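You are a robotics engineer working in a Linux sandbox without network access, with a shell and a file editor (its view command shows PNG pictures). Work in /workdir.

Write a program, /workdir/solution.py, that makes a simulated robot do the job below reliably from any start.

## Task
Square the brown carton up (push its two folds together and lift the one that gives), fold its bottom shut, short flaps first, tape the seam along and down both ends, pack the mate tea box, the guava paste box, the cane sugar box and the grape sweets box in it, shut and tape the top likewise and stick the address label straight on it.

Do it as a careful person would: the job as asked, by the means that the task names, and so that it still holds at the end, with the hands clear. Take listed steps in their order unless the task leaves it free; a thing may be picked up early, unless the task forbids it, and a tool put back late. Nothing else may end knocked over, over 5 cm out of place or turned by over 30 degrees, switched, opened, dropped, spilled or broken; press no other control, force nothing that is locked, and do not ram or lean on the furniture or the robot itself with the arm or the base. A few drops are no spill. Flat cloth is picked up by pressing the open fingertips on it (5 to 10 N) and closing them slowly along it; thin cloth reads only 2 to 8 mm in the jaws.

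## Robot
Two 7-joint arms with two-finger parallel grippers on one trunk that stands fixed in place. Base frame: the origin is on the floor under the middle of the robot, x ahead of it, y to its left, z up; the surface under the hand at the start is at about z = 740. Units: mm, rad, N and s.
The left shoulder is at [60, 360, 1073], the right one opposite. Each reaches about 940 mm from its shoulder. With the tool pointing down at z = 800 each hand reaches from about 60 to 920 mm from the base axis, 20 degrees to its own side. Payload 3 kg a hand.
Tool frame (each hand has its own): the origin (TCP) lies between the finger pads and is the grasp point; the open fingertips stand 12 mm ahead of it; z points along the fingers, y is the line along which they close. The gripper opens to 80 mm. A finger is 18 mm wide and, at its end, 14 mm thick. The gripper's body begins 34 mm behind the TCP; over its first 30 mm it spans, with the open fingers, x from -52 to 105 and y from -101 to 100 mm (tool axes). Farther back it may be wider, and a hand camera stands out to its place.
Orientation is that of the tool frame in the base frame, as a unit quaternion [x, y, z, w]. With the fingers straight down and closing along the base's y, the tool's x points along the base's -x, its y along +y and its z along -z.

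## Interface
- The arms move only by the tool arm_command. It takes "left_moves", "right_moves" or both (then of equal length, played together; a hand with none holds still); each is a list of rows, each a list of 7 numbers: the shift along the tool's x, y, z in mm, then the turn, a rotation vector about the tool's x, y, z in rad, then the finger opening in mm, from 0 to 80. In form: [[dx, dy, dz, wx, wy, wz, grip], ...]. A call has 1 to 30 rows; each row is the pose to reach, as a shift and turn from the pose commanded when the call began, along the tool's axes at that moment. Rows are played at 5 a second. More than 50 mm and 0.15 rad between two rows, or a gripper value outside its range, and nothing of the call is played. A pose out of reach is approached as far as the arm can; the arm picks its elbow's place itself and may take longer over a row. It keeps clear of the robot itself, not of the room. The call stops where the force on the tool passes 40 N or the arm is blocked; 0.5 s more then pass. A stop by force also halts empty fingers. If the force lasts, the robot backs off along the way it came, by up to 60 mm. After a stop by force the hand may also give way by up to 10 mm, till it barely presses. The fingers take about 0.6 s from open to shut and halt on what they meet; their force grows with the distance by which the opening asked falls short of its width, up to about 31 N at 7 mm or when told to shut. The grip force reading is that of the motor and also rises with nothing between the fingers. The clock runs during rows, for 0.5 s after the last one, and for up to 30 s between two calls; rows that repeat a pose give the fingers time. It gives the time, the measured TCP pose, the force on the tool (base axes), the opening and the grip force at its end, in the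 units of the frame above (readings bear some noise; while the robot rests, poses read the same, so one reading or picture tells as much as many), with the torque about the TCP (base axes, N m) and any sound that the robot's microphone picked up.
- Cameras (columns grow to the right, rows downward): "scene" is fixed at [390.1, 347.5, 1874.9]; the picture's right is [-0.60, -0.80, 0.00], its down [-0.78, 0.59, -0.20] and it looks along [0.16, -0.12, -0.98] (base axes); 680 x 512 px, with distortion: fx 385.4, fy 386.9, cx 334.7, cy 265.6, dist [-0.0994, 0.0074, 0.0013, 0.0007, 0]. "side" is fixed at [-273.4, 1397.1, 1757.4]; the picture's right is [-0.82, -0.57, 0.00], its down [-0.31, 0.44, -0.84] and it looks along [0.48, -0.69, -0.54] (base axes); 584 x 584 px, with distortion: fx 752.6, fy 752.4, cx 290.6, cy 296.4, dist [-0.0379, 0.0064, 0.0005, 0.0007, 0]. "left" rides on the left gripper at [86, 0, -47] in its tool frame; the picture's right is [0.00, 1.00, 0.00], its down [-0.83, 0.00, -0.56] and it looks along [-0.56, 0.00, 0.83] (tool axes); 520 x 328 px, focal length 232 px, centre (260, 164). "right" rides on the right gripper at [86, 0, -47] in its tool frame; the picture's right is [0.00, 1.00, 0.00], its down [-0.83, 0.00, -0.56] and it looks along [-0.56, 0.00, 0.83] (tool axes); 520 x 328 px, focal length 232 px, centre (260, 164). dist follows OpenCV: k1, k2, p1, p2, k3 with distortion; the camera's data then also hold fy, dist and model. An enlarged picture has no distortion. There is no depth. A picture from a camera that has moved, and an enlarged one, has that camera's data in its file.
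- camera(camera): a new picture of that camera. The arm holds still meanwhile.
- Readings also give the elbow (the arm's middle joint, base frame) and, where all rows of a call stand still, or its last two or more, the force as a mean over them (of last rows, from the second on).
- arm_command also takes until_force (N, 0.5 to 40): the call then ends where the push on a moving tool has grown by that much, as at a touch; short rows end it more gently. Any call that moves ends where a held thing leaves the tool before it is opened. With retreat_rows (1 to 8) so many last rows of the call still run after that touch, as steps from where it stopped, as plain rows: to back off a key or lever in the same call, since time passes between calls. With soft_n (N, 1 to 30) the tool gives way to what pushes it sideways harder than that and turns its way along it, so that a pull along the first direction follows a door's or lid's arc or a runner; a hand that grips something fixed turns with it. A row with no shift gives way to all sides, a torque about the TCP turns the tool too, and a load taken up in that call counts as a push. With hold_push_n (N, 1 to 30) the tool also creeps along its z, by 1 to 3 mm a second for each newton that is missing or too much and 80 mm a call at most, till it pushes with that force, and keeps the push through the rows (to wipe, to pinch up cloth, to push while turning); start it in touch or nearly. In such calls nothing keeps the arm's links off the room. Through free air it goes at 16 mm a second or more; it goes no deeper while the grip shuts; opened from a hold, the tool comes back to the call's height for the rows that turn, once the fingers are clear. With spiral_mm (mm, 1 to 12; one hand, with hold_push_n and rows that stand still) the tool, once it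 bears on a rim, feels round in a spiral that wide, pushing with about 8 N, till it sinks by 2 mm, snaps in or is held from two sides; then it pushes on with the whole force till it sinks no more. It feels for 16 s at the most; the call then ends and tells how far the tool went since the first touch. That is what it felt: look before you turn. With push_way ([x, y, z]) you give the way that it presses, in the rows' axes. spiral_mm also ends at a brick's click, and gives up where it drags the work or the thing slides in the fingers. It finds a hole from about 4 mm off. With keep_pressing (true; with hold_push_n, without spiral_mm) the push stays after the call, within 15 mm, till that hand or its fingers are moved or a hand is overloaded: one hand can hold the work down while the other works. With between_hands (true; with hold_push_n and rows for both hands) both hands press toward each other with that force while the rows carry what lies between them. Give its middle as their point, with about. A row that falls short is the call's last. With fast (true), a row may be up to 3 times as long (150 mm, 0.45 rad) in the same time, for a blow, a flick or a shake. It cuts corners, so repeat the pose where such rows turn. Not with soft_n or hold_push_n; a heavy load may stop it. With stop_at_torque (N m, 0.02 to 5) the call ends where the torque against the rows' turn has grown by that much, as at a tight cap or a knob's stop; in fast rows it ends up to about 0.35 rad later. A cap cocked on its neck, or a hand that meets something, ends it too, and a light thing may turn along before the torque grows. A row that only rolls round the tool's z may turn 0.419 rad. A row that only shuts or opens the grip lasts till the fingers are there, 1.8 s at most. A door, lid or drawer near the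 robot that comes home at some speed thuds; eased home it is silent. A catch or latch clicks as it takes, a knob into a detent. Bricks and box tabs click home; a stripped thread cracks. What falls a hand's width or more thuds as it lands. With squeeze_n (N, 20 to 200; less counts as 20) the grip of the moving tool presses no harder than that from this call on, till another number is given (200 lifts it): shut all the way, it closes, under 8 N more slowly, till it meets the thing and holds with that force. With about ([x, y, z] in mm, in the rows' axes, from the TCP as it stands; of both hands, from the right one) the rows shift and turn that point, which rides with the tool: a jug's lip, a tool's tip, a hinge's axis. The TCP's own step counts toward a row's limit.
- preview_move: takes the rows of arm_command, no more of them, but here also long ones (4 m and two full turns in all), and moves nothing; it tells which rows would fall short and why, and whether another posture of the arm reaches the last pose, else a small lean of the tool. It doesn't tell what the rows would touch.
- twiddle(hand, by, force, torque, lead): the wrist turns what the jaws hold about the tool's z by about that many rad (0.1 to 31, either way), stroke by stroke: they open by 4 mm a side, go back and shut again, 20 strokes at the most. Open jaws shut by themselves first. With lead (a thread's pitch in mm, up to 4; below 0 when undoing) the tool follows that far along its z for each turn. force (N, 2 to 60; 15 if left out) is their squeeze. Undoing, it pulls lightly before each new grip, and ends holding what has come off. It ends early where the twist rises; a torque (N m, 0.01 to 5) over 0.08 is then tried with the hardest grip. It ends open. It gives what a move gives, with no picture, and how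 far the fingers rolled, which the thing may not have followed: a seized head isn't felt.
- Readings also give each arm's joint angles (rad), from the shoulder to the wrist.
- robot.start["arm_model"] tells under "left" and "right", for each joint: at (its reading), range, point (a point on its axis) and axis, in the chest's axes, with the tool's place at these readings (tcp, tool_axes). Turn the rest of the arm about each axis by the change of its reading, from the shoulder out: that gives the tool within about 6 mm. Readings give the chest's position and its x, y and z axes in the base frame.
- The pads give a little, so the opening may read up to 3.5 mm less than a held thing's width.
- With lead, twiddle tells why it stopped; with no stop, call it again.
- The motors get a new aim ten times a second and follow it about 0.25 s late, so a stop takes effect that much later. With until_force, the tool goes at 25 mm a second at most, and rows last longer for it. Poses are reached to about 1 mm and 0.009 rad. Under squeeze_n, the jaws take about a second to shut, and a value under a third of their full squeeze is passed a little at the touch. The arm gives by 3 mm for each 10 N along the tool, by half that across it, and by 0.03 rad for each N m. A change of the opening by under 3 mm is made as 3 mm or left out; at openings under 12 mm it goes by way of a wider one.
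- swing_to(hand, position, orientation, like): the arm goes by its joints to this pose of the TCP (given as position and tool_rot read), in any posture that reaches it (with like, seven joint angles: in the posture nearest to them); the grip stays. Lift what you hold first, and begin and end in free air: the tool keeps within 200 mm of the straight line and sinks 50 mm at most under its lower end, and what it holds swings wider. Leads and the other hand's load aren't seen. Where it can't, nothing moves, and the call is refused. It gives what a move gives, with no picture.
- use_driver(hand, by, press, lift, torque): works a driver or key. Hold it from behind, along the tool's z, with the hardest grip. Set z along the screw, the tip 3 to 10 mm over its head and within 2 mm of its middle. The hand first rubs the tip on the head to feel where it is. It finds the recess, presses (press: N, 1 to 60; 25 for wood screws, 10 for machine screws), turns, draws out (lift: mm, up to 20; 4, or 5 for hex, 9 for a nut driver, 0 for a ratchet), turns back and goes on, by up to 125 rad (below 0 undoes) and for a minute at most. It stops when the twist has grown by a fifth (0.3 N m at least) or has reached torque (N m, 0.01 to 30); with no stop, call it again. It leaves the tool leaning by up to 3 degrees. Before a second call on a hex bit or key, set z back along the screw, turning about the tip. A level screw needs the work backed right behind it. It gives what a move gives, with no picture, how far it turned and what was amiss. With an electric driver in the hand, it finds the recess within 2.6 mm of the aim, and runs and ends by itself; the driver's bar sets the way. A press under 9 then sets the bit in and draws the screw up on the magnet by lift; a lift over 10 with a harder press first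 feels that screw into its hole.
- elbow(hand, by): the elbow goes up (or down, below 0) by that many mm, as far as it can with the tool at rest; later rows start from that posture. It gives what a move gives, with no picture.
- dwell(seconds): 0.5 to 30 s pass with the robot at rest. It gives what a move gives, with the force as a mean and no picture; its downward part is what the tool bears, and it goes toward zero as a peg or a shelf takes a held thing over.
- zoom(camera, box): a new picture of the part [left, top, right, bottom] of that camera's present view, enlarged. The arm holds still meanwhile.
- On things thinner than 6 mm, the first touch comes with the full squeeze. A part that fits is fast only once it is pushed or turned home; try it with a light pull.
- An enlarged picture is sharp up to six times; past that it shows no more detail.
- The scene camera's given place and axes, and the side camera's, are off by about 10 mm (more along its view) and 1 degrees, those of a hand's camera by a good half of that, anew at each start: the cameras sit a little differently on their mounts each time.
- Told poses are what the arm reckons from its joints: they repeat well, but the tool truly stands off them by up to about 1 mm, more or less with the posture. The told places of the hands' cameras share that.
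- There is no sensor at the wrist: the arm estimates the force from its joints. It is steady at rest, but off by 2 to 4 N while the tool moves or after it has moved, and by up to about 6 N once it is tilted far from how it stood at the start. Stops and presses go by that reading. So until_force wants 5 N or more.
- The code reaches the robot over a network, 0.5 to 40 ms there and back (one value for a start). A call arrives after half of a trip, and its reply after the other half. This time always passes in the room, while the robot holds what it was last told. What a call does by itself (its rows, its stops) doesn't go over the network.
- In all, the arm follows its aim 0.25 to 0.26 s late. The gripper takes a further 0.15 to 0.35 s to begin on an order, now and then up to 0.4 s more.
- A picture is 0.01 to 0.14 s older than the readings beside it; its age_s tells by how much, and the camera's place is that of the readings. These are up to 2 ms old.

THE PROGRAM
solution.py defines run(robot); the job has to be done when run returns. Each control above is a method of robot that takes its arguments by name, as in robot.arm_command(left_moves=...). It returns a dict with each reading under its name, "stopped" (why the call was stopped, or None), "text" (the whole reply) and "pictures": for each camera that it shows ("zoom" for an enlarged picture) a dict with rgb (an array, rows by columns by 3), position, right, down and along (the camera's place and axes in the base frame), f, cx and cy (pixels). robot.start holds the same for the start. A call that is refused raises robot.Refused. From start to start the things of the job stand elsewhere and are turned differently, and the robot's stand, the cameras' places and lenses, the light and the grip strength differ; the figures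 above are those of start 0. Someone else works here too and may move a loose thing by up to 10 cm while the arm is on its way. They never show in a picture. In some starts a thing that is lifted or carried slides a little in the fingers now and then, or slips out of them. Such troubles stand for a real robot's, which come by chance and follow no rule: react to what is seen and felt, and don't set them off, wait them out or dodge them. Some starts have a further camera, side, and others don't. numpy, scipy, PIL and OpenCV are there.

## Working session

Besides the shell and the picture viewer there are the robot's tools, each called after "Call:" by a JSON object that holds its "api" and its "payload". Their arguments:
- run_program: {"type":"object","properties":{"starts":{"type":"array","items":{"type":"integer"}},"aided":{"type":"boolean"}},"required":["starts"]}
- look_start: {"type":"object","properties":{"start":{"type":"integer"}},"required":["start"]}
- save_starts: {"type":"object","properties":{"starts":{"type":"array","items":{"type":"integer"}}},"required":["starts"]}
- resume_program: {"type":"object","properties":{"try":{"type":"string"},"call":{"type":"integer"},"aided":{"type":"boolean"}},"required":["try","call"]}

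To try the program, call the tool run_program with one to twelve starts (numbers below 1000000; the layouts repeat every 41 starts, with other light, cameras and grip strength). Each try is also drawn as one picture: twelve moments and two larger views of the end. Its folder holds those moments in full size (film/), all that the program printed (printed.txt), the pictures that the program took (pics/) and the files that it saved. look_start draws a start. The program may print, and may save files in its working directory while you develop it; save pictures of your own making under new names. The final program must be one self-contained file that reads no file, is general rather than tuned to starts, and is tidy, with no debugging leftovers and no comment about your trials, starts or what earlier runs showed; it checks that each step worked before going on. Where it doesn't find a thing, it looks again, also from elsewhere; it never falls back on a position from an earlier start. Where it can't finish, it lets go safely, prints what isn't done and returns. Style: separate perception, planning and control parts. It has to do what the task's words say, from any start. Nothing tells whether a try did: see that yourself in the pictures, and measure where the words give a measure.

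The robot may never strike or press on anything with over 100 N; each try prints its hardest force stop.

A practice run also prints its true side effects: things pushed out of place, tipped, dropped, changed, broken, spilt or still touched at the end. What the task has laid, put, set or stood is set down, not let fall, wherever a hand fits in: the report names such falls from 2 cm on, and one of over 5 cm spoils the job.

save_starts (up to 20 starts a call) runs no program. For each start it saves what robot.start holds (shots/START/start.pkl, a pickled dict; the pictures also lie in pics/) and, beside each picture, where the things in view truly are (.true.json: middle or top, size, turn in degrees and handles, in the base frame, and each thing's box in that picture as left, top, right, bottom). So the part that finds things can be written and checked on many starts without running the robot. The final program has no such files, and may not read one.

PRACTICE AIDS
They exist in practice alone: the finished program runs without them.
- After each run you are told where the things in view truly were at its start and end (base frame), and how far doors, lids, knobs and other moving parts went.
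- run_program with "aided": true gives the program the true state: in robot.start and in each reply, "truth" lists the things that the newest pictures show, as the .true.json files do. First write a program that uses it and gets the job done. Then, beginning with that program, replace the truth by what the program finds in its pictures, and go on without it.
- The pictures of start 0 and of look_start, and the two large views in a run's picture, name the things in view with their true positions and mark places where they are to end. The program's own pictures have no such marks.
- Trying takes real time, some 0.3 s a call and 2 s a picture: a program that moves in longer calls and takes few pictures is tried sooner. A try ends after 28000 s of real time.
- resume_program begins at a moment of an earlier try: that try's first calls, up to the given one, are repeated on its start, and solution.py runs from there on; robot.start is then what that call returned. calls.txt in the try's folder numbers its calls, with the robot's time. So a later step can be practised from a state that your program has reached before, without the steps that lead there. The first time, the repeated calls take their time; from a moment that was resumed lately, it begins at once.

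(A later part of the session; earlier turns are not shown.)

Call:
{"api": "run_program", "payload": {"starts": [1004,1006,1009,1010,1013,1014,1015,1016,1017,1018,1019,1020], "aided": true}}

```text
start 1004: the program ran to its end; ended at 935 s after 593 calls; force stops 0; side effects: none; picture: runs/092_start1004/film.png
truly, at the start (base frame, mm): brown carton middle [534.0, 173.0, 742.0], turned -91.0 degrees; mate tea box middle [519.0, 335.0, 759.0], turned 4.0 degrees; brown carton inside top [479.0, 174.0, 818.0], turned -91.0 degrees; guava paste box middle [554.0, 451.0, 757.0], turned 99.0 degrees; cane sugar box middle [662.0, 364.0, 755.0], turned 129.0 degrees; grape sweets box middle [672.0, 490.0, 756.0], turned -45.0 degrees; address label middle [644.0, -389.0, 815.0], turned -93.0 degrees; table football ball middle [503.0, 596.0, 763.0], turned 161.0 degrees; brown carton back wall middle [532.0, 23.0, 751.0], turned to 178.0 degrees (shut 90.0, open 0.0); small wooden dish middle [508.0, 600.0, 754.0], turned -112.0 degrees; brown carton back bottom flap middle [433.0, 24.0, 751.0], turned to 0.0 degrees (shut 90.0, open 0.0); brown carton back top flap middle [630.0, 21.0, 751.0], turned to 0.0 degrees (shut 90.0, open 0.0); brown carton right bottom flap middle [436.0, -11.0, 744.0], turned to -0.0 degrees (shut 90.0, open 0.0); brown carton front bottom flap middle [435.0, 174.0, 742.0], turned to 0.0 degrees (shut 90.0, open 0.0); brown carton front top flap middle [633.0, 171.0, 742.0], turned to 0.0 degrees (shut 90.0, open 0.0); brown carton left wall middle [534.0, 208.0, 748.0], turned to 2.0 degrees (shut 90.0, open 0.0)
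truly, at the end (base frame, mm): brown carton middle [652.0, 8.0, 802.0], turned -92.0 degrees; mate tea box middle [559.0, -67.0, 766.0], turned -6.0 degrees; brown carton inside top [576.0, 11.0, 748.0], turned -92.0 degrees; guava paste box middle [563.0, 21.0, 762.0], turned -2.0 degrees; cane sugar box middle [563.0, 8.0, 794.0], turned -2.0 degrees; grape sweets box middle [562.0, 9.0, 825.0], turned -180.0 degrees; address label middle [543.0, 17.0, 865.0], turned -3.0 degrees; table football ball middle [503.0, 596.0, 763.0], turned 161.0 degrees; small wooden dish middle [508.0, 600.0, 754.0], turned -112.0 degrees
truly, parts that move: brown carton back wall turns from 90 (shut) to 0 (open) degrees: 178 at the start, 45 to 178 on the way, 90.3 at the end; brown carton back bottom flap turns from 90 (shut) to 0 (open) degrees: 0 at the start, -2.1 to 90.4 on the way, 90 at the end; brown carton back top flap turns from 90 (shut) to 0 (open) degrees: 0 at the start, -92.5 to 90.6 on the way, 90.5 at the end; brown carton right bottom flap turns from 90 (shut) to 0 (open) degrees: -0 at the start, -0 to 149.6 on the way, 89.7 at the end; brown carton front bottom flap turns from 90 (shut) to 0 (open) degrees: 0 at the start, 0 to 90.7 on the way, 90 at the end; brown carton front top flap turns from 90 (shut) to 0 (open) degrees: 0 at the start, -91.9 to 90.5 on the way, 90.5 at the end; brown carton left wall turns from 90 (shut) to 0 (open) degrees: 2 at the start, 2 to 135 on the way, 89.7 at the end; brown carton left top flap turns from 90 (shut) to 0 (open) degrees: 0 at the start, 0 to 153.6 on the way, 93.2 at the end
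packing the mate tea box: stopped in row 16 (left hand): the held thing left the tool; the commanded pose is now the measured one
Done.

start 1006: the program ran to its end; ended at 917 s after 587 calls; force stops 0; side effects: none; picture: runs/092_start1006/film.png
truly, at the start (base frame, mm): brown carton middle [597.0, -3.0, 742.0], turned -90.0 degrees; mate tea box middle [624.0, 194.0, 759.0], turned 86.0 degrees; brown carton inside top [542.0, -3.0, 818.0], turned -90.0 degrees; guava paste box middle [456.0, 304.0, 757.0], turned 95.0 degrees; cane sugar box middle [719.0, 182.0, 755.0], turned -127.0 degrees; grape sweets box middle [575.0, 313.0, 756.0], turned -178.0 degrees; address label middle [601.0, -542.0, 815.0], turned -112.0 degrees; brown carton back wall middle [597.0, -153.0, 751.0], turned to 178.0 degrees (shut 90.0, open 0.0); brown carton back bottom flap middle [498.0, -153.0, 751.0], turned to 0.0 degrees (shut 90.0, open 0.0); table football ball middle [469.0, 416.0, 763.0], turned 165.0 degrees; red tape gun middle [625.0, -335.0, 769.0], turned 14.0 degrees; brown carton back top flap middle [696.0, -153.0, 751.0], turned to 0.0 degrees (shut 90.0, open 0.0); small wooden dish middle [474.0, 420.0, 754.0], turned -108.0 degrees; brown carton front bottom flap middle [498.0, -3.0, 742.0], turned to 0.0 degrees (shut 90.0, open 0.0); brown carton left wall middle [597.0, 32.0, 748.0], turned to 2.0 degrees (shut 90.0, open 0.0); brown carton left bottom flap middle [502.0, 32.0, 748.0], turned to 0.0 degrees (shut 90.0, open 0.0)
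truly, at the end (base frame, mm): brown carton middle [652.0, -40.0, 802.0], turned -96.0 degrees; mate tea box middle [551.0, -108.0, 766.0], turned -10.0 degrees; brown carton inside top [576.0, -32.0, 748.0], turned -96.0 degrees; guava paste box middle [566.0, -22.0, 762.0], turned -5.0 degrees; cane sugar box middle [565.0, -33.0, 794.0], turned 175.0 degrees; grape sweets box middle [564.0, -32.0, 825.0], turned 175.0 degrees; address label middle [548.0, -24.0, 865.0], turned -6.0 degrees; table football ball middle [469.0, 416.0, 763.0], turned 165.0 degrees; label feeder middle [625.0, -552.0, 777.0], turned -112.0 degrees; small wooden dish middle [474.0, 420.0, 754.0], turned -108.0 degrees
truly, parts that move: brown carton back wall turns from 90 (shut) to 0 (open) degrees: 178 at the start, 45 to 178 on the way, 89.7 at the end; brown carton back bottom flap turns from 90 (shut) to 0 (open) degrees: 0 at the start, -2.2 to 90.4 on the way, 90 at the end; brown carton back top flap turns from 90 (shut) to 0 (open) degrees: 0 at the start, -93.2 to 90.4 on the way, 90.4 at the end; brown carton front bottom flap turns from 90 (shut) to 0 (open) degrees: 0 at the start, -0.8 to 90.5 on the way, 90 at the end; brown carton left wall turns from 90 (shut) to 0 (open) degrees: 2 at the start, 2 to 135 on the way, 90.3 at the end; brown carton left bottom flap turns from 90 (shut) to 0 (open) degrees: 0 at the start, 0 to 150.2 on the way, 89.7 at the end; brown carton right bottom flap turns from 90 (shut) to 0 (open) degrees: -0 at the start, -0 to 152.3 on the way, 89.7 at the end; brown carton left top flap turns from 90 (shut) to 0 (open) degrees: 0 at the start, 0 to 154 on the way, 93.2 at the end
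packing the grape sweets box: stopped in row 4 (left hand): the held thing left the tool; the commanded pose is now the measured one
sticking the label on: the right hand fell short of its aim
Done.

start 1009: the program ran to its end; ended at 864 s after 550 calls; force stops 0; side effects: none; picture: runs/092_start1009/film.png
truly, at the start (base frame, mm): brown carton middle [550.0, 59.0, 742.0], turned -97.0 degrees; mate tea box middle [519.0, 248.0, 759.0], turned 63.0 degrees; brown carton inside top [495.0, 65.0, 818.0], turned -97.0 degrees; guava paste box middle [500.0, 370.0, 757.0], turned 3.0 degrees; cane sugar box middle [661.0, 282.0, 755.0], turned -17.0 degrees; grape sweets box middle [676.0, 390.0, 756.0], turned 163.0 degrees; address label middle [629.0, -498.0, 815.0], turned -69.0 degrees; brown carton back top flap middle [630.0, -102.0, 751.0], turned to 0.0 degrees (shut 90.0, open 0.0); red tape gun middle [641.0, -282.0, 769.0], turned 18.0 degrees; brown carton back wall middle [531.0, -90.0, 751.0], turned to 178.0 degrees (shut 90.0, open 0.0); table football ball middle [541.0, 499.0, 763.0], turned 162.0 degrees; small wooden dish middle [546.0, 502.0, 754.0], turned -112.0 degrees; brown carton front top flap middle [648.0, 47.0, 742.0], turned to 0.0 degrees (shut 90.0, open 0.0); brown carton left top flap middle [648.0, 82.0, 748.0], turned to 0.0 degrees (shut 90.0, open 0.0); brown carton back bottom flap middle [433.0, -78.0, 751.0], turned to 0.0 degrees (shut 90.0, open 0.0); brown carton left wall middle [554.0, 94.0, 748.0], turned to 2.0 degrees (shut 90.0, open 0.0)
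truly, at the end (base frame, mm): brown carton middle [647.0, 0.0, 802.0], turned -90.0 degrees; mate tea box middle [558.0, -81.0, 766.0], turned -1.0 degrees; brown carton inside top [570.0, 0.0, 748.0], turned -90.0 degrees; guava paste box middle [558.0, 10.0, 762.0], turned 0.0 degrees; cane sugar box middle [559.0, -1.0, 794.0], turned 0.0 degrees; grape sweets box middle [559.0, -2.0, 825.0], turned -180.0 degrees; address label middle [538.0, 4.0, 865.0], turned 0.0 degrees; table football ball middle [541.0, 499.0, 763.0], turned 162.0 degrees; small wooden dish middle [546.0, 502.0, 754.0], turned -112.0 degrees; label feeder middle [653.0, -489.0, 777.0], turned -69.0 degrees
truly, parts that move: brown carton back top flap turns from 90 (shut) to 0 (open) degrees: 0 at the start, -92.6 to 90.5 on the way, 90.4 at the end; brown carton back wall turns from 90 (shut) to 0 (open) degrees: 178 at the start, 45 to 178 on the way, 89.8 at the end; brown carton front top flap turns from 90 (shut) to 0 (open) degrees: 0 at the start, -91.3 to 90.4 on the way, 90.4 at the end; brown carton left top flap turns from 90 (shut) to 0 (open) degrees: 0 at the start, -0.1 to 152.1 on the way, 92 at the end; brown carton back bottom flap turns from 90 (shut) to 0 (open) degrees: 0 at the start, -2.4 to 90.5 on the way, 90 at the end; brown carton left wall turns from 90 (shut) to 0 (open) degrees: 2 at the start, 2 to 135 on the way, 90.2 at the end; brown carton right wall turns from 90 (shut) to 0 (open) degrees: 2 at the start, 2 to 135 on the way, 90.2 at the end; brown carton left bottom flap turns from 90 (shut) to 0 (open) degrees: 0 at the start, 0 to 152.9 on the way, 89.7 at the end
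Done.

start 1010: the program ran to its end; ended at 832 s after 514 calls; force stops 0; side effects: none; picture: runs/092_start1010/film.png
truly, at the start (base frame, mm): brown carton middle [672.0, 179.0, 742.0], turned -87.0 degrees; mate tea box middle [607.0, 358.0, 759.0], turned -169.0 degrees; brown carton inside top [617.0, 176.0, 818.0], turned -87.0 degrees; guava paste box middle [649.0, 453.0, 757.0], turned 163.0 degrees; cane sugar box middle [758.0, 339.0, 755.0], turned -6.0 degrees; grape sweets box middle [854.0, 493.0, 756.0], turned -62.0 degrees; address label middle [770.0, -412.0, 815.0], turned -73.0 degrees; brown carton back bottom flap middle [582.0, 24.0, 751.0], turned to 0.0 degrees (shut 90.0, open 0.0); brown carton right bottom flap middle [588.0, -11.0, 744.0], turned to -0.0 degrees (shut 90.0, open 0.0); brown carton right wall middle [683.0, -6.0, 744.0], turned to 2.0 degrees (shut 90.0, open 0.0); brown carton back wall middle [681.0, 30.0, 751.0], turned to 178.0 degrees (shut 90.0, open 0.0); brown carton left bottom flap middle [575.0, 209.0, 748.0], turned to 0.0 degrees (shut 90.0, open 0.0); brown carton left wall middle [670.0, 214.0, 748.0], turned to 2.0 degrees (shut 90.0, open 0.0); brown carton front bottom flap middle [573.0, 173.0, 742.0], turned to 0.0 degrees (shut 90.0, open 0.0); table football ball middle [721.0, 570.0, 763.0], turned 166.0 degrees; small wooden dish middle [726.0, 574.0, 754.0], turned -107.0 degrees
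truly, at the end (base frame, mm): brown carton middle [711.0, 41.0, 802.0], turned -88.0 degrees; mate tea box middle [627.0, -46.0, 766.0], turned -177.0 degrees; brown carton inside top [634.0, 38.0, 748.0], turned -88.0 degrees; guava paste box middle [623.0, 43.0, 762.0], turned -178.0 degrees; cane sugar box middle [619.0, 33.0, 794.0], turned 2.0 degrees; grape sweets box middle [620.0, 32.0, 825.0], turned -177.0 degrees; address label middle [601.0, 47.0, 865.0], turned 2.0 degrees
truly, parts that move: brown carton back bottom flap turns from 90 (shut) to 0 (open) degrees: 0 at the start, -2.5 to 90.4 on the way, 90 at the end; brown carton right bottom flap turns from 90 (shut) to 0 (open) degrees: -0 at the start, -0 to 154 on the way, 89.7 at the end; brown carton right wall turns from 90 (shut) to 0 (open) degrees: 2 at the start, 2 to 135 on the way, 88.4 at the end; brown carton back wall turns from 90 (shut) to 0 (open) degrees: 178 at the start, 45 to 178 on the way, 91.6 at the end; brown carton left bottom flap turns from 90 (shut) to 0 (open) degrees: 0 at the start, 0 to 147 on the way, 89.7 at the end; brown carton left wall turns from 90 (shut) to 0 (open) degrees: 2 at the start, 2 to 135 on the way, 88.4 at the end; brown carton front bottom flap turns from 90 (shut) to 0 (open) degrees: 0 at the start, 0 to 90.4 on the way, 90 at the end; brown carton left top flap turns from 90 (shut) to 0 (open) degrees: 0 at the start, 0 to 150.3 on the way, 91.2 at the end
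Done.

start 1013: the program ran to its end; ended at 911 s after 578 calls; force stops 0; side effects: none; picture: runs/092_start1013/film.png
truly, at the start (base frame, mm): brown carton middle [668.0, 25.0, 742.0], turned -89.0 degrees; mate tea box middle [591.0, 247.0, 759.0], turned 34.0 degrees; brown carton inside top [613.0, 24.0, 818.0], turned -89.0 degrees; guava paste box middle [543.0, 362.0, 757.0], turned 153.0 degrees; cane sugar box middle [723.0, 267.0, 755.0], turned 118.0 degrees; grape sweets box middle [808.0, 394.0, 756.0], turned -78.0 degrees; address label middle [577.0, -478.0, 815.0], turned -95.0 degrees; brown carton back bottom flap middle [571.0, -126.0, 751.0], turned to 0.0 degrees (shut 90.0, open 0.0); brown carton back wall middle [670.0, -125.0, 751.0], turned to 178.0 degrees (shut 90.0, open 0.0); red tape gun middle [669.0, -303.0, 769.0], turned -3.0 degrees; brown carton front bottom flap middle [569.0, 24.0, 742.0], turned to 0.0 degrees (shut 90.0, open 0.0); brown carton left bottom flap middle [572.0, 59.0, 748.0], turned to 0.0 degrees (shut 90.0, open 0.0); brown carton back top flap middle [768.0, -124.0, 751.0], turned to 0.0 degrees (shut 90.0, open 0.0); label feeder middle [603.0, -480.0, 777.0], turned -95.0 degrees; brown carton left wall middle [667.0, 60.0, 748.0], turned to 2.0 degrees (shut 90.0, open 0.0); brown carton front top flap middle [767.0, 26.0, 742.0], turned to 0.0 degrees (shut 90.0, open 0.0)
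truly, at the end (base frame, mm): brown carton middle [652.0, 3.0, 802.0], turned -90.0 degrees; mate tea box middle [565.0, -69.0, 766.0], turned -1.0 degrees; brown carton inside top [575.0, 4.0, 748.0], turned -90.0 degrees; guava paste box middle [565.0, 12.0, 762.0], turned 180.0 degrees; cane sugar box middle [562.0, 1.0, 794.0], turned 1.0 degrees; grape sweets box middle [561.0, 0.0, 825.0], turned -178.0 degrees; address label middle [543.0, 7.0, 865.0], turned -1.0 degrees; label feeder middle [603.0, -480.0, 777.0], turned -95.0 degrees
truly, parts that move: brown carton back bottom flap turns from 90 (shut) to 0 (open) degrees: 0 at the start, -2.4 to 90.5 on the way, 90 at the end; brown carton back wall turns from 90 (shut) to 0 (open) degrees: 178 at the start, 45 to 178 on the way, 90.9 at the end; brown carton front bottom flap turns from 90 (shut) to 0 (open) degrees: 0 at the start, 0 to 90.5 on the way, 90 at the end; brown carton left bottom flap turns from 90 (shut) to 0 (open) degrees: 0 at the start, 0 to 152.8 on the way, 89.7 at the end; brown carton back top flap turns from 90 (shut) to 0 (open) degrees: 0 at the start, -93.5 to 90.5 on the way, 90.5 at the end; brown carton left wall turns from 90 (shut) to 0 (open) degrees: 2 at the start, 2 to 135 on the way, 89.1 at the end; brown carton front top flap turns from 90 (shut) to 0 (open) degrees: 0 at the start, -92.7 to 90.4 on the way, 90.4 at the end; brown carton right top flap turns from 90 (shut) to 0 (open) degrees: -0 at the start, -0 to 153.9 on the way, 93.1 at the end
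packing the mate tea box: the mate tea box seems to have been moved
Done.

start 1014: the program ran to its end; ended at 929 s after 589 calls; force stops 0; side effects: none; picture: runs/092_start1014/film.png
truly, at the start (base frame, mm): brown carton middle [575.0, 155.0, 742.0], turned -90.0 degrees; mate tea box middle [457.0, 531.0, 759.0], turned 168.0 degrees; brown carton inside top [520.0, 155.0, 818.0], turned -90.0 degrees; guava paste box middle [527.0, 352.0, 757.0], turned -123.0 degrees; cane sugar box middle [633.0, 335.0, 755.0], turned 73.0 degrees; grape sweets box middle [729.0, 348.0, 756.0], turned 99.0 degrees; address label middle [565.0, -370.0, 815.0], turned -90.0 degrees; brown carton back wall middle [575.0, 5.0, 751.0], turned to 178.0 degrees (shut 90.0, open 0.0); brown carton right wall middle [575.0, -30.0, 744.0], turned to 2.0 degrees (shut 90.0, open 0.0); brown carton back bottom flap middle [476.0, 5.0, 751.0], turned to 0.0 degrees (shut 90.0, open 0.0); brown carton right bottom flap middle [480.0, -30.0, 744.0], turned to -0.0 degrees (shut 90.0, open 0.0); brown carton back top flap middle [674.0, 5.0, 751.0], turned to 0.0 degrees (shut 90.0, open 0.0); brown carton right top flap middle [670.0, -30.0, 744.0], turned to -0.0 degrees (shut 90.0, open 0.0); red tape gun middle [614.0, -218.0, 769.0], turned 5.0 degrees; brown carton front bottom flap middle [476.0, 155.0, 742.0], turned to 0.0 degrees (shut 90.0, open 0.0); brown carton left wall middle [575.0, 190.0, 748.0], turned to 2.0 degrees (shut 90.0, open 0.0)
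truly, at the end (base frame, mm): brown carton middle [653.0, 22.0, 802.0], turned -89.0 degrees; mate tea box middle [565.0, -59.0, 766.0], turned 177.0 degrees; brown carton inside top [576.0, 21.0, 748.0], turned -89.0 degrees; guava paste box middle [564.0, 28.0, 762.0], turned -179.0 degrees; cane sugar box middle [569.0, 17.0, 794.0], turned -179.0 degrees; grape sweets box middle [566.0, 16.0, 825.0], turned 1.0 degrees; address label middle [544.0, 25.0, 865.0], turned 1.0 degrees; table football ball middle [557.0, 554.0, 763.0], turned -176.0 degrees; small wooden dish middle [560.0, 560.0, 754.0], turned -90.0 degrees; label feeder middle [591.0, -370.0, 777.0], turned -90.0 degrees
truly, parts that move: brown carton back wall turns from 90 (shut) to 0 (open) degrees: 178 at the start, 45 to 178 on the way, 91.9 at the end; brown carton right wall turns from 90 (shut) to 0 (open) degrees: 2 at the start, 2 to 135 on the way, 88.1 at the end; brown carton back bottom flap turns from 90 (shut) to 0 (open) degrees: 0 at the start, -2.4 to 90.3 on the way, 90 at the end; brown carton right bottom flap turns from 90 (shut) to 0 (open) degrees: -0 at the start, -0 to 149.7 on the way, 89.7 at the end; brown carton back top flap turns from 90 (shut) to 0 (open) degrees: 0 at the start, -93.4 to 90.4 on the way, 90.3 at the end; brown carton right top flap turns from 90 (shut) to 0 (open) degrees: -0 at the start, -0 to 147.9 on the way, 90.6 at the end; brown carton front bottom flap turns from 90 (shut) to 0 (open) degrees: 0 at the start, 0 to 90.4 on the way, 90 at the end; brown carton left wall turns from 90 (shut) to 0 (open) degrees: 2 at the start, 2 to 135 on the way, 88.1 at the end
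packing the grape sweets box: stopped in row 4 (left hand): the held thing left the tool; the commanded pose is now the measured one
taping the top: stopped in row 16 (right hand): the held thing left the tool; the commanded pose is now the measured one
Done.

start 1015: the program ran to its end; ended at 985 s after 604 calls; force stops 0; side effects: none; picture: runs/092_start1015/film.png
truly, at the start (base frame, mm): mate tea box middle [605.0, 299.0, 759.0], turned 127.0 degrees; brown carton inside top [628.0, 112.0, 818.0], turned -93.0 degrees; guava paste box middle [648.0, 408.0, 757.0], turned 10.0 degrees; cane sugar box middle [795.0, 307.0, 755.0], turned -145.0 degrees; grape sweets box middle [877.0, 426.0, 756.0], turned -45.0 degrees; address label middle [685.0, -472.0, 815.0], turned -78.0 degrees; brown carton right bottom flap middle [579.0, -70.0, 744.0], turned to -0.0 degrees (shut 90.0, open 0.0); brown carton back bottom flap middle [577.0, -35.0, 751.0], turned to 0.0 degrees (shut 90.0, open 0.0); brown carton left bottom flap middle [590.0, 149.0, 748.0], turned to 0.0 degrees (shut 90.0, open 0.0); brown carton right wall middle [674.0, -75.0, 744.0], turned to 2.0 degrees (shut 90.0, open 0.0); brown carton back wall middle [676.0, -40.0, 751.0], turned to 178.0 degrees (shut 90.0, open 0.0); brown carton front bottom flap middle [584.0, 115.0, 742.0], turned to 0.0 degrees (shut 90.0, open 0.0); brown carton left wall middle [685.0, 145.0, 748.0], turned to 2.0 degrees (shut 90.0, open 0.0); brown carton right top flap middle [769.0, -80.0, 744.0], turned to -0.0 degrees (shut 90.0, open 0.0); brown carton back top flap middle [774.0, -45.0, 751.0], turned to 0.0 degrees (shut 90.0, open 0.0)
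truly, at the end (base frame, mm): brown carton middle [710.0, 23.0, 802.0], turned -90.0 degrees; mate tea box middle [618.0, -54.0, 766.0], turned -4.0 degrees; brown carton inside top [634.0, 23.0, 748.0], turned -90.0 degrees; guava paste box middle [621.0, 30.0, 760.0], turned 180.0 degrees; cane sugar box middle [625.0, 22.0, 792.0], turned 1.0 degrees; grape sweets box middle [620.0, 22.0, 823.0], turned -179.0 degrees; address label middle [603.0, 28.0, 865.0], turned 0.0 degrees
truly, parts that move: brown carton right bottom flap turns from 90 (shut) to 0 (open) degrees: -0 at the start, -0 to 153.5 on the way, 89.7 at the end; brown carton back bottom flap turns from 90 (shut) to 0 (open) degrees: 0 at the start, -2.5 to 90.5 on the way, 90 at the end; brown carton left bottom flap turns from 90 (shut) to 0 (open) degrees: 0 at the start, 0 to 146.9 on the way, 89.7 at the end; brown carton right wall turns from 90 (shut) to 0 (open) degrees: 2 at the start, 2 to 135 on the way, 89.4 at the end; brown carton back wall turns from 90 (shut) to 0 (open) degrees: 178 at the start, 45 to 178 on the way, 90.6 at the end; brown carton front bottom flap turns from 90 (shut) to 0 (open) degrees: 0 at the start, 0 to 90.5 on the way, 90 at the end; brown carton left wall turns from 90 (shut) to 0 (open) degrees: 2 at the start, 2 to 135 on the way, 89.4 at the end; brown carton right top flap turns from 90 (shut) to 0 (open) degrees: -0 at the start, -0 to 153.6 on the way, 95.6 at the end
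packing the grape sweets box: stopped in row 4 (left hand): the held thing left the tool; the commanded pose is now the measured one
taping the top: the right hand fell short of its aim
Done.

start 1016: the program ran to its end; ended at 904 s after 568 calls; force stops 1, the hardest at 40 N; side effects: none; picture: runs/092_start1016/film.png
truly, at the start (base frame, mm): brown carton middle [649.0, 178.0, 742.0], turned -90.0 degrees; mate tea box middle [561.0, 360.0, 759.0], turned -96.0 degrees; brown carton inside top [595.0, 179.0, 818.0], turned -90.0 degrees; guava paste box middle [606.0, 466.0, 757.0], turned -12.0 degrees; cane sugar box middle [721.0, 358.0, 755.0], turned 128.0 degrees; grape sweets box middle [842.0, 407.0, 756.0], turned -109.0 degrees; address label middle [687.0, -409.0, 815.0], turned -74.0 degrees; table football ball middle [592.0, 569.0, 763.0], turned -159.0 degrees; brown carton back bottom flap middle [549.0, 29.0, 751.0], turned to 0.0 degrees (shut 90.0, open 0.0); brown carton right bottom flap middle [553.0, -6.0, 744.0], turned to -0.0 degrees (shut 90.0, open 0.0); small wooden dish middle [593.0, 575.0, 754.0], turned -73.0 degrees; brown carton right wall middle [648.0, -7.0, 744.0], turned to 2.0 degrees (shut 90.0, open 0.0); brown carton back wall middle [648.0, 29.0, 751.0], turned to 178.0 degrees (shut 90.0, open 0.0); brown carton front bottom flap middle [550.0, 179.0, 742.0], turned to 0.0 degrees (shut 90.0, open 0.0); brown carton left bottom flap middle [555.0, 214.0, 748.0], turned to 0.0 degrees (shut 90.0, open 0.0); brown carton left wall middle [649.0, 214.0, 748.0], turned to 2.0 degrees (shut 90.0, open 0.0)
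truly, at the end (base frame, mm): brown carton middle [666.0, 37.0, 802.0], turned -87.0 degrees; mate tea box middle [581.0, -40.0, 766.0], turned -1.0 degrees; brown carton inside top [589.0, 34.0, 748.0], turned -87.0 degrees; guava paste box middle [579.0, 41.0, 762.0], turned 3.0 degrees; cane sugar box middle [577.0, 30.0, 794.0], turned 3.0 degrees; grape sweets box middle [579.0, 30.0, 825.0], turned 2.0 degrees; address label middle [556.0, 36.0, 865.0], turned 3.0 degrees; table football ball middle [592.0, 569.0, 763.0], turned -159.0 degrees; small wooden dish middle [593.0, 575.0, 754.0], turned -73.0 degrees
truly, parts that move: brown carton back bottom flap turns from 90 (shut) to 0 (open) degrees: 0 at the start, -2.4 to 90.4 on the way, 90 at the end; brown carton right bottom flap turns from 90 (shut) to 0 (open) degrees: -0 at the start, -0 to 151.3 on the way, 89.7 at the end; brown carton right wall turns from 90 (shut) to 0 (open) degrees: 2 at the start, 2 to 135 on the way, 89.5 at the end; brown carton back wall turns from 90 (shut) to 0 (open) degrees: 178 at the start, 45 to 178 on the way, 90.5 at the end; brown carton front bottom flap turns from 90 (shut) to 0 (open) degrees: 0 at the start, 0 to 90.4 on the way, 90 at the end; brown carton left bottom flap turns from 90 (shut) to 0 (open) degrees: 0 at the start, 0 to 150.6 on the way, 89.7 at the end; brown carton left wall turns from 90 (shut) to 0 (open) degrees: 2 at the start, 2 to 135 on the way, 89.5 at the end; brown carton left top flap turns from 90 (shut) to 0 (open) degrees: 0 at the start, -0.2 to 151.2 on the way, 92.1 at the end
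packing the grape sweets box: stopped in row 4 (left hand): the held thing left the tool; the commanded pose is now the measured one
Done.

start 1017: the program ran to its end; ended at 1000 s after 612 calls; force stops 0; side effects: none; picture: runs/092_start1017/film.png
truly, at the start (base frame, mm): brown carton middle [575.0, 155.0, 742.0], turned -90.0 degrees; mate tea box middle [473.0, 334.0, 759.0], turned -34.0 degrees; brown carton inside top [520.0, 155.0, 818.0], turned -90.0 degrees; guava paste box middle [541.0, 461.0, 757.0], turned -154.0 degrees; cane sugar box middle [615.0, 345.0, 755.0], turned 100.0 degrees; grape sweets box middle [710.0, 448.0, 756.0], turned -176.0 degrees; address label middle [565.0, -370.0, 815.0], turned -90.0 degrees; brown carton back top flap middle [674.0, 5.0, 751.0], turned to 0.0 degrees (shut 90.0, open 0.0); brown carton back wall middle [575.0, 5.0, 751.0], turned to 178.0 degrees (shut 90.0, open 0.0); brown carton back bottom flap middle [476.0, 5.0, 751.0], turned to 0.0 degrees (shut 90.0, open 0.0); brown carton left bottom flap middle [480.0, 190.0, 748.0], turned to 0.0 degrees (shut 90.0, open 0.0); red tape gun middle [614.0, -218.0, 769.0], turned 5.0 degrees; brown carton front top flap middle [674.0, 155.0, 742.0], turned to 0.0 degrees (shut 90.0, open 0.0); brown carton front bottom flap middle [476.0, 155.0, 742.0], turned to 0.0 degrees (shut 90.0, open 0.0); brown carton left top flap middle [670.0, 190.0, 748.0], turned to 0.0 degrees (shut 90.0, open 0.0); brown carton left wall middle [575.0, 190.0, 748.0], turned to 2.0 degrees (shut 90.0, open 0.0)
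truly, at the end (base frame, mm): brown carton middle [652.0, 23.0, 802.0], turned -88.0 degrees; mate tea box middle [568.0, -57.0, 766.0], turned -2.0 degrees; brown carton inside top [575.0, 20.0, 748.0], turned -88.0 degrees; guava paste box middle [563.0, 24.0, 762.0], turned 3.0 degrees; cane sugar box middle [563.0, 15.0, 794.0], turned 3.0 degrees; grape sweets box middle [561.0, 14.0, 825.0], turned 3.0 degrees; address label middle [542.0, 22.0, 865.0], turned 2.0 degrees; table football ball middle [557.0, 554.0, 763.0], turned -176.0 degrees; small wooden dish middle [560.0, 560.0, 754.0], turned -90.0 degrees; label feeder middle [591.0, -370.0, 777.0], turned -90.0 degrees
truly, parts that move: brown carton back top flap turns from 90 (shut) to 0 (open) degrees: 0 at the start, -92.7 to 90.4 on the way, 90.3 at the end; brown carton back wall turns from 90 (shut) to 0 (open) degrees: 178 at the start, 45 to 178 on the way, 92.6 at the end; brown carton back bottom flap turns from 90 (shut) to 0 (open) degrees: 0 at the start, -2.4 to 90.4 on the way, 90 at the end; brown carton left bottom flap turns from 90 (shut) to 0 (open) degrees: 0 at the start, 0 to 150.3 on the way, 89.7 at the end; brown carton front top flap turns from 90 (shut) to 0 (open) degrees: 0 at the start, -91.5 to 90.4 on the way, 90.3 at the end; brown carton front bottom flap turns from 90 (shut) to 0 (open) degrees: 0 at the start, -1 to 90.4 on the way, 90 at the end; brown carton left top flap turns from 90 (shut) to 0 (open) degrees: 0 at the start, 0 to 152.5 on the way, 92.2 at the end; brown carton left wall turns from 90 (shut) to 0 (open) degrees: 2 at the start, 2 to 135 on the way, 87.4 at the end
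taping the bottom: the tape does not run along the seam and down both ends
Done.

start 1018: the program ran to its end; ended at 826 s after 514 calls; force stops 0; side effects: none; picture: runs/092_start1018/film.png
truly, at the start (base frame, mm): brown carton middle [657.0, 38.0, 742.0], turned -100.0 degrees; mate tea box middle [578.0, 234.0, 759.0], turned 140.0 degrees; brown carton inside top [603.0, 47.0, 818.0], turned -100.0 degrees; guava paste box middle [590.0, 367.0, 757.0], turned 174.0 degrees; cane sugar box middle [710.0, 301.0, 755.0], turned -41.0 degrees; grape sweets box middle [847.0, 400.0, 756.0], turned -93.0 degrees; address label middle [583.0, -508.0, 815.0], turned -82.0 degrees; brown carton back bottom flap middle [534.0, -93.0, 751.0], turned to 0.0 degrees (shut 90.0, open 0.0); table football ball middle [586.0, 493.0, 763.0], turned -176.0 degrees; brown carton left bottom flap middle [569.0, 89.0, 748.0], turned to 0.0 degrees (shut 90.0, open 0.0); small wooden dish middle [589.0, 498.0, 754.0], turned -89.0 degrees; brown carton back wall middle [631.0, -110.0, 751.0], turned to 178.0 degrees (shut 90.0, open 0.0); brown carton front bottom flap middle [560.0, 55.0, 742.0], turned to 0.0 degrees (shut 90.0, open 0.0); brown carton left wall middle [663.0, 73.0, 748.0], turned to 2.0 degrees (shut 90.0, open 0.0); brown carton back top flap middle [729.0, -127.0, 751.0], turned to 0.0 degrees (shut 90.0, open 0.0); brown carton left top flap middle [757.0, 56.0, 748.0], turned to 0.0 degrees (shut 90.0, open 0.0)
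truly, at the end (base frame, mm): brown carton middle [665.0, -8.0, 802.0], turned -93.0 degrees; mate tea box middle [575.0, -87.0, 766.0], turned -3.0 degrees; brown carton inside top [588.0, -5.0, 748.0], turned -93.0 degrees; guava paste box middle [576.0, 2.0, 762.0], turned 177.0 degrees; cane sugar box middle [578.0, -9.0, 794.0], turned -2.0 degrees; grape sweets box middle [579.0, -9.0, 825.0], turned -2.0 degrees; address label middle [558.0, 0.0, 865.0], turned -3.0 degrees; label feeder middle [609.0, -505.0, 777.0], turned -82.0 degrees; table football ball middle [586.0, 493.0, 763.0], turned -176.0 degrees; small wooden dish middle [589.0, 498.0, 754.0], turned -89.0 degrees
truly, parts that move: brown carton back bottom flap turns from 90 (shut) to 0 (open) degrees: 0 at the start, -2.4 to 90.3 on the way, 90 at the end; brown carton left bottom flap turns from 90 (shut) to 0 (open) degrees: 0 at the start, 0 to 150.9 on the way, 89.7 at the end; brown carton back wall turns from 90 (shut) to 0 (open) degrees: 178 at the start, 45 to 178 on the way, 91.7 at the end; brown carton front bottom flap turns from 90 (shut) to 0 (open) degrees: 0 at the start, 0 to 90.4 on the way, 90 at the end; brown carton left wall turns from 90 (shut) to 0 (open) degrees: 2 at the start, 2 to 135 on the way, 88.3 at the end; brown carton back top flap turns from 90 (shut) to 0 (open) degrees: 0 at the start, -93.6 to 90.5 on the way, 90.5 at the end; brown carton left top flap turns from 90 (shut) to 0 (open) degrees: 0 at the start, 0 to 149.8 on the way, 91.7 at the end; brown carton right wall turns from 90 (shut) to 0 (open) degrees: 2 at the start, 2 to 135 on the way, 88.3 at the end
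Done.

start 1019: the program ran to its end; ended at 850 s after 531 calls; force stops 0; side effects: none; picture: runs/092_start1019/film.png
truly, at the start (base frame, mm): brown carton middle [602.0, 33.0, 742.0], turned -64.0 degrees; mate tea box middle [524.0, 244.0, 759.0], turned -157.0 degrees; brown carton inside top [553.0, 8.0, 818.0], turned -64.0 degrees; guava paste box middle [556.0, 349.0, 757.0], turned -2.0 degrees; cane sugar box middle [663.0, 317.0, 755.0], turned -72.0 degrees; grape sweets box middle [766.0, 371.0, 756.0], turned 61.0 degrees; address label middle [708.0, -497.0, 815.0], turned -111.0 degrees; brown carton back bottom flap middle [580.0, -146.0, 751.0], turned to 0.0 degrees (shut 90.0, open 0.0); brown carton back wall middle [669.0, -102.0, 751.0], turned to 178.0 degrees (shut 90.0, open 0.0); red tape gun middle [655.0, -296.0, 769.0], turned 7.0 degrees; brown carton front bottom flap middle [513.0, -11.0, 742.0], turned to 0.0 degrees (shut 90.0, open 0.0); brown carton back top flap middle [757.0, -58.0, 751.0], turned to 0.0 degrees (shut 90.0, open 0.0); brown carton left bottom flap middle [501.0, 22.0, 748.0], turned to 0.0 degrees (shut 90.0, open 0.0); brown carton left wall middle [586.0, 64.0, 748.0], turned to 2.0 degrees (shut 90.0, open 0.0); brown carton front top flap middle [690.0, 76.0, 742.0], turned to 0.0 degrees (shut 90.0, open 0.0); table football ball middle [594.0, 455.0, 763.0], turned -179.0 degrees
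truly, at the end (base frame, mm): brown carton middle [654.0, -10.0, 802.0], turned -93.0 degrees; mate tea box middle [559.0, -83.0, 766.0], turned -9.0 degrees; brown carton inside top [577.0, -6.0, 748.0], turned -93.0 degrees; guava paste box middle [563.0, 2.0, 760.0], turned 178.0 degrees; cane sugar box middle [564.0, -8.0, 792.0], turned -3.0 degrees; grape sweets box middle [566.0, -8.0, 823.0], turned 177.0 degrees; address label middle [542.0, -3.0, 865.0], turned -3.0 degrees; table football ball middle [594.0, 455.0, 763.0], turned -179.0 degrees; small wooden dish middle [597.0, 460.0, 754.0], turned -93.0 degrees
truly, parts that move: brown carton back bottom flap turns from 90 (shut) to 0 (open) degrees: 0 at the start, -2.2 to 90.4 on the way, 90 at the end; brown carton back wall turns from 90 (shut) to 0 (open) degrees: 178 at the start, 45 to 178 on the way, 91 at the end; brown carton front bottom flap turns from 90 (shut) to 0 (open) degrees: 0 at the start, 0 to 90.5 on the way, 90 at the end; brown carton back top flap turns from 90 (shut) to 0 (open) degrees: 0 at the start, -92.7 to 90.4 on the way, 90.4 at the end; brown carton left bottom flap turns from 90 (shut) to 0 (open) degrees: 0 at the start, 0 to 152.2 on the way, 89.7 at the end; brown carton left wall turns from 90 (shut) to 0 (open) degrees: 2 at the start, 2 to 135 on the way, 89 at the end; brown carton front top flap turns from 90 (shut) to 0 (open) degrees: 0 at the start, -91.7 to 90.3 on the way, 90.3 at the end; brown carton left top flap turns from 90 (shut) to 0 (open) degrees: 0 at the start, 0 to 151 on the way, 91.3 at the end
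Done.

start 1020: the program ran to its end; ended at 852 s after 529 calls; force stops 0; side effects: none; picture: runs/092_start1020/film.png
truly, at the start (base frame, mm): brown carton middle [646.0, 163.0, 742.0], turned -75.0 degrees; mate tea box middle [473.0, 315.0, 759.0], turned -105.0 degrees; brown carton inside top [593.0, 149.0, 818.0], turned -75.0 degrees; guava paste box middle [456.0, 436.0, 757.0], turned 153.0 degrees; cane sugar box middle [592.0, 363.0, 755.0], turned 92.0 degrees; grape sweets box middle [806.0, 332.0, 756.0], turned -156.0 degrees; address label middle [503.0, -375.0, 815.0], turned -93.0 degrees; red tape gun middle [689.0, -166.0, 769.0], turned 13.0 degrees; brown carton back bottom flap middle [588.0, -7.0, 751.0], turned to 0.0 degrees (shut 90.0, open 0.0); brown carton back wall middle [684.0, 18.0, 751.0], turned to 178.0 degrees (shut 90.0, open 0.0); brown carton back top flap middle [779.0, 42.0, 751.0], turned to 0.0 degrees (shut 90.0, open 0.0); table football ball middle [643.0, 571.0, 763.0], turned 163.0 degrees; label feeder middle [529.0, -377.0, 777.0], turned -93.0 degrees; small wooden dish middle [648.0, 575.0, 754.0], turned -110.0 degrees; brown carton left bottom flap middle [545.0, 173.0, 748.0], turned to 0.0 degrees (shut 90.0, open 0.0); brown carton left wall middle [637.0, 197.0, 748.0], turned to 2.0 degrees (shut 90.0, open 0.0)
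truly, at the end (base frame, mm): brown carton middle [654.0, 55.0, 802.0], turned -87.0 degrees; mate tea box middle [565.0, -28.0, 766.0], turned 178.0 degrees; brown carton inside top [577.0, 52.0, 748.0], turned -87.0 degrees; guava paste box middle [565.0, 59.0, 762.0], turned -177.0 degrees; cane sugar box middle [564.0, 47.0, 794.0], turned 3.0 degrees; grape sweets box middle [567.0, 48.0, 825.0], turned 3.0 degrees; address label middle [545.0, 56.0, 865.0], turned 2.0 degrees; label feeder middle [529.0, -377.0, 777.0], turned -93.0 degrees; table football ball middle [643.0, 571.0, 763.0], turned 163.0 degrees; small wooden dish middle [648.0, 575.0, 754.0], turned -110.0 degrees
truly, parts that move: brown carton back bottom flap turns from 90 (shut) to 0 (open) degrees: 0 at the start, -2.3 to 90.4 on the way, 90 at the end; brown carton back wall turns from 90 (shut) to 0 (open) degrees: 178 at the start, 45 to 178 on the way, 91.4 at the end; brown carton back top flap turns from 90 (shut) to 0 (open) degrees: 0 at the start, -92.3 to 90.4 on the way, 90.4 at the end; brown carton left bottom flap turns from 90 (shut) to 0 (open) degrees: 0 at the start, 0 to 151.5 on the way, 89.7 at the end; brown carton left wall turns from 90 (shut) to 0 (open) degrees: 2 at the start, 2 to 135 on the way, 88.6 at the end; brown carton front bottom flap turns from 90 (shut) to 0 (open) degrees: 0 at the start, 0 to 90.4 on the way, 90 at the end; brown carton left top flap turns from 90 (shut) to 0 (open) degrees: 0 at the start, 0 to 153.9 on the way, 93.1 at the end; brown carton front top flap turns from 90 (shut) to 0 (open) degrees: 0 at the start, -92.3 to 90.5 on the way, 90.4 at the end
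Done.
```

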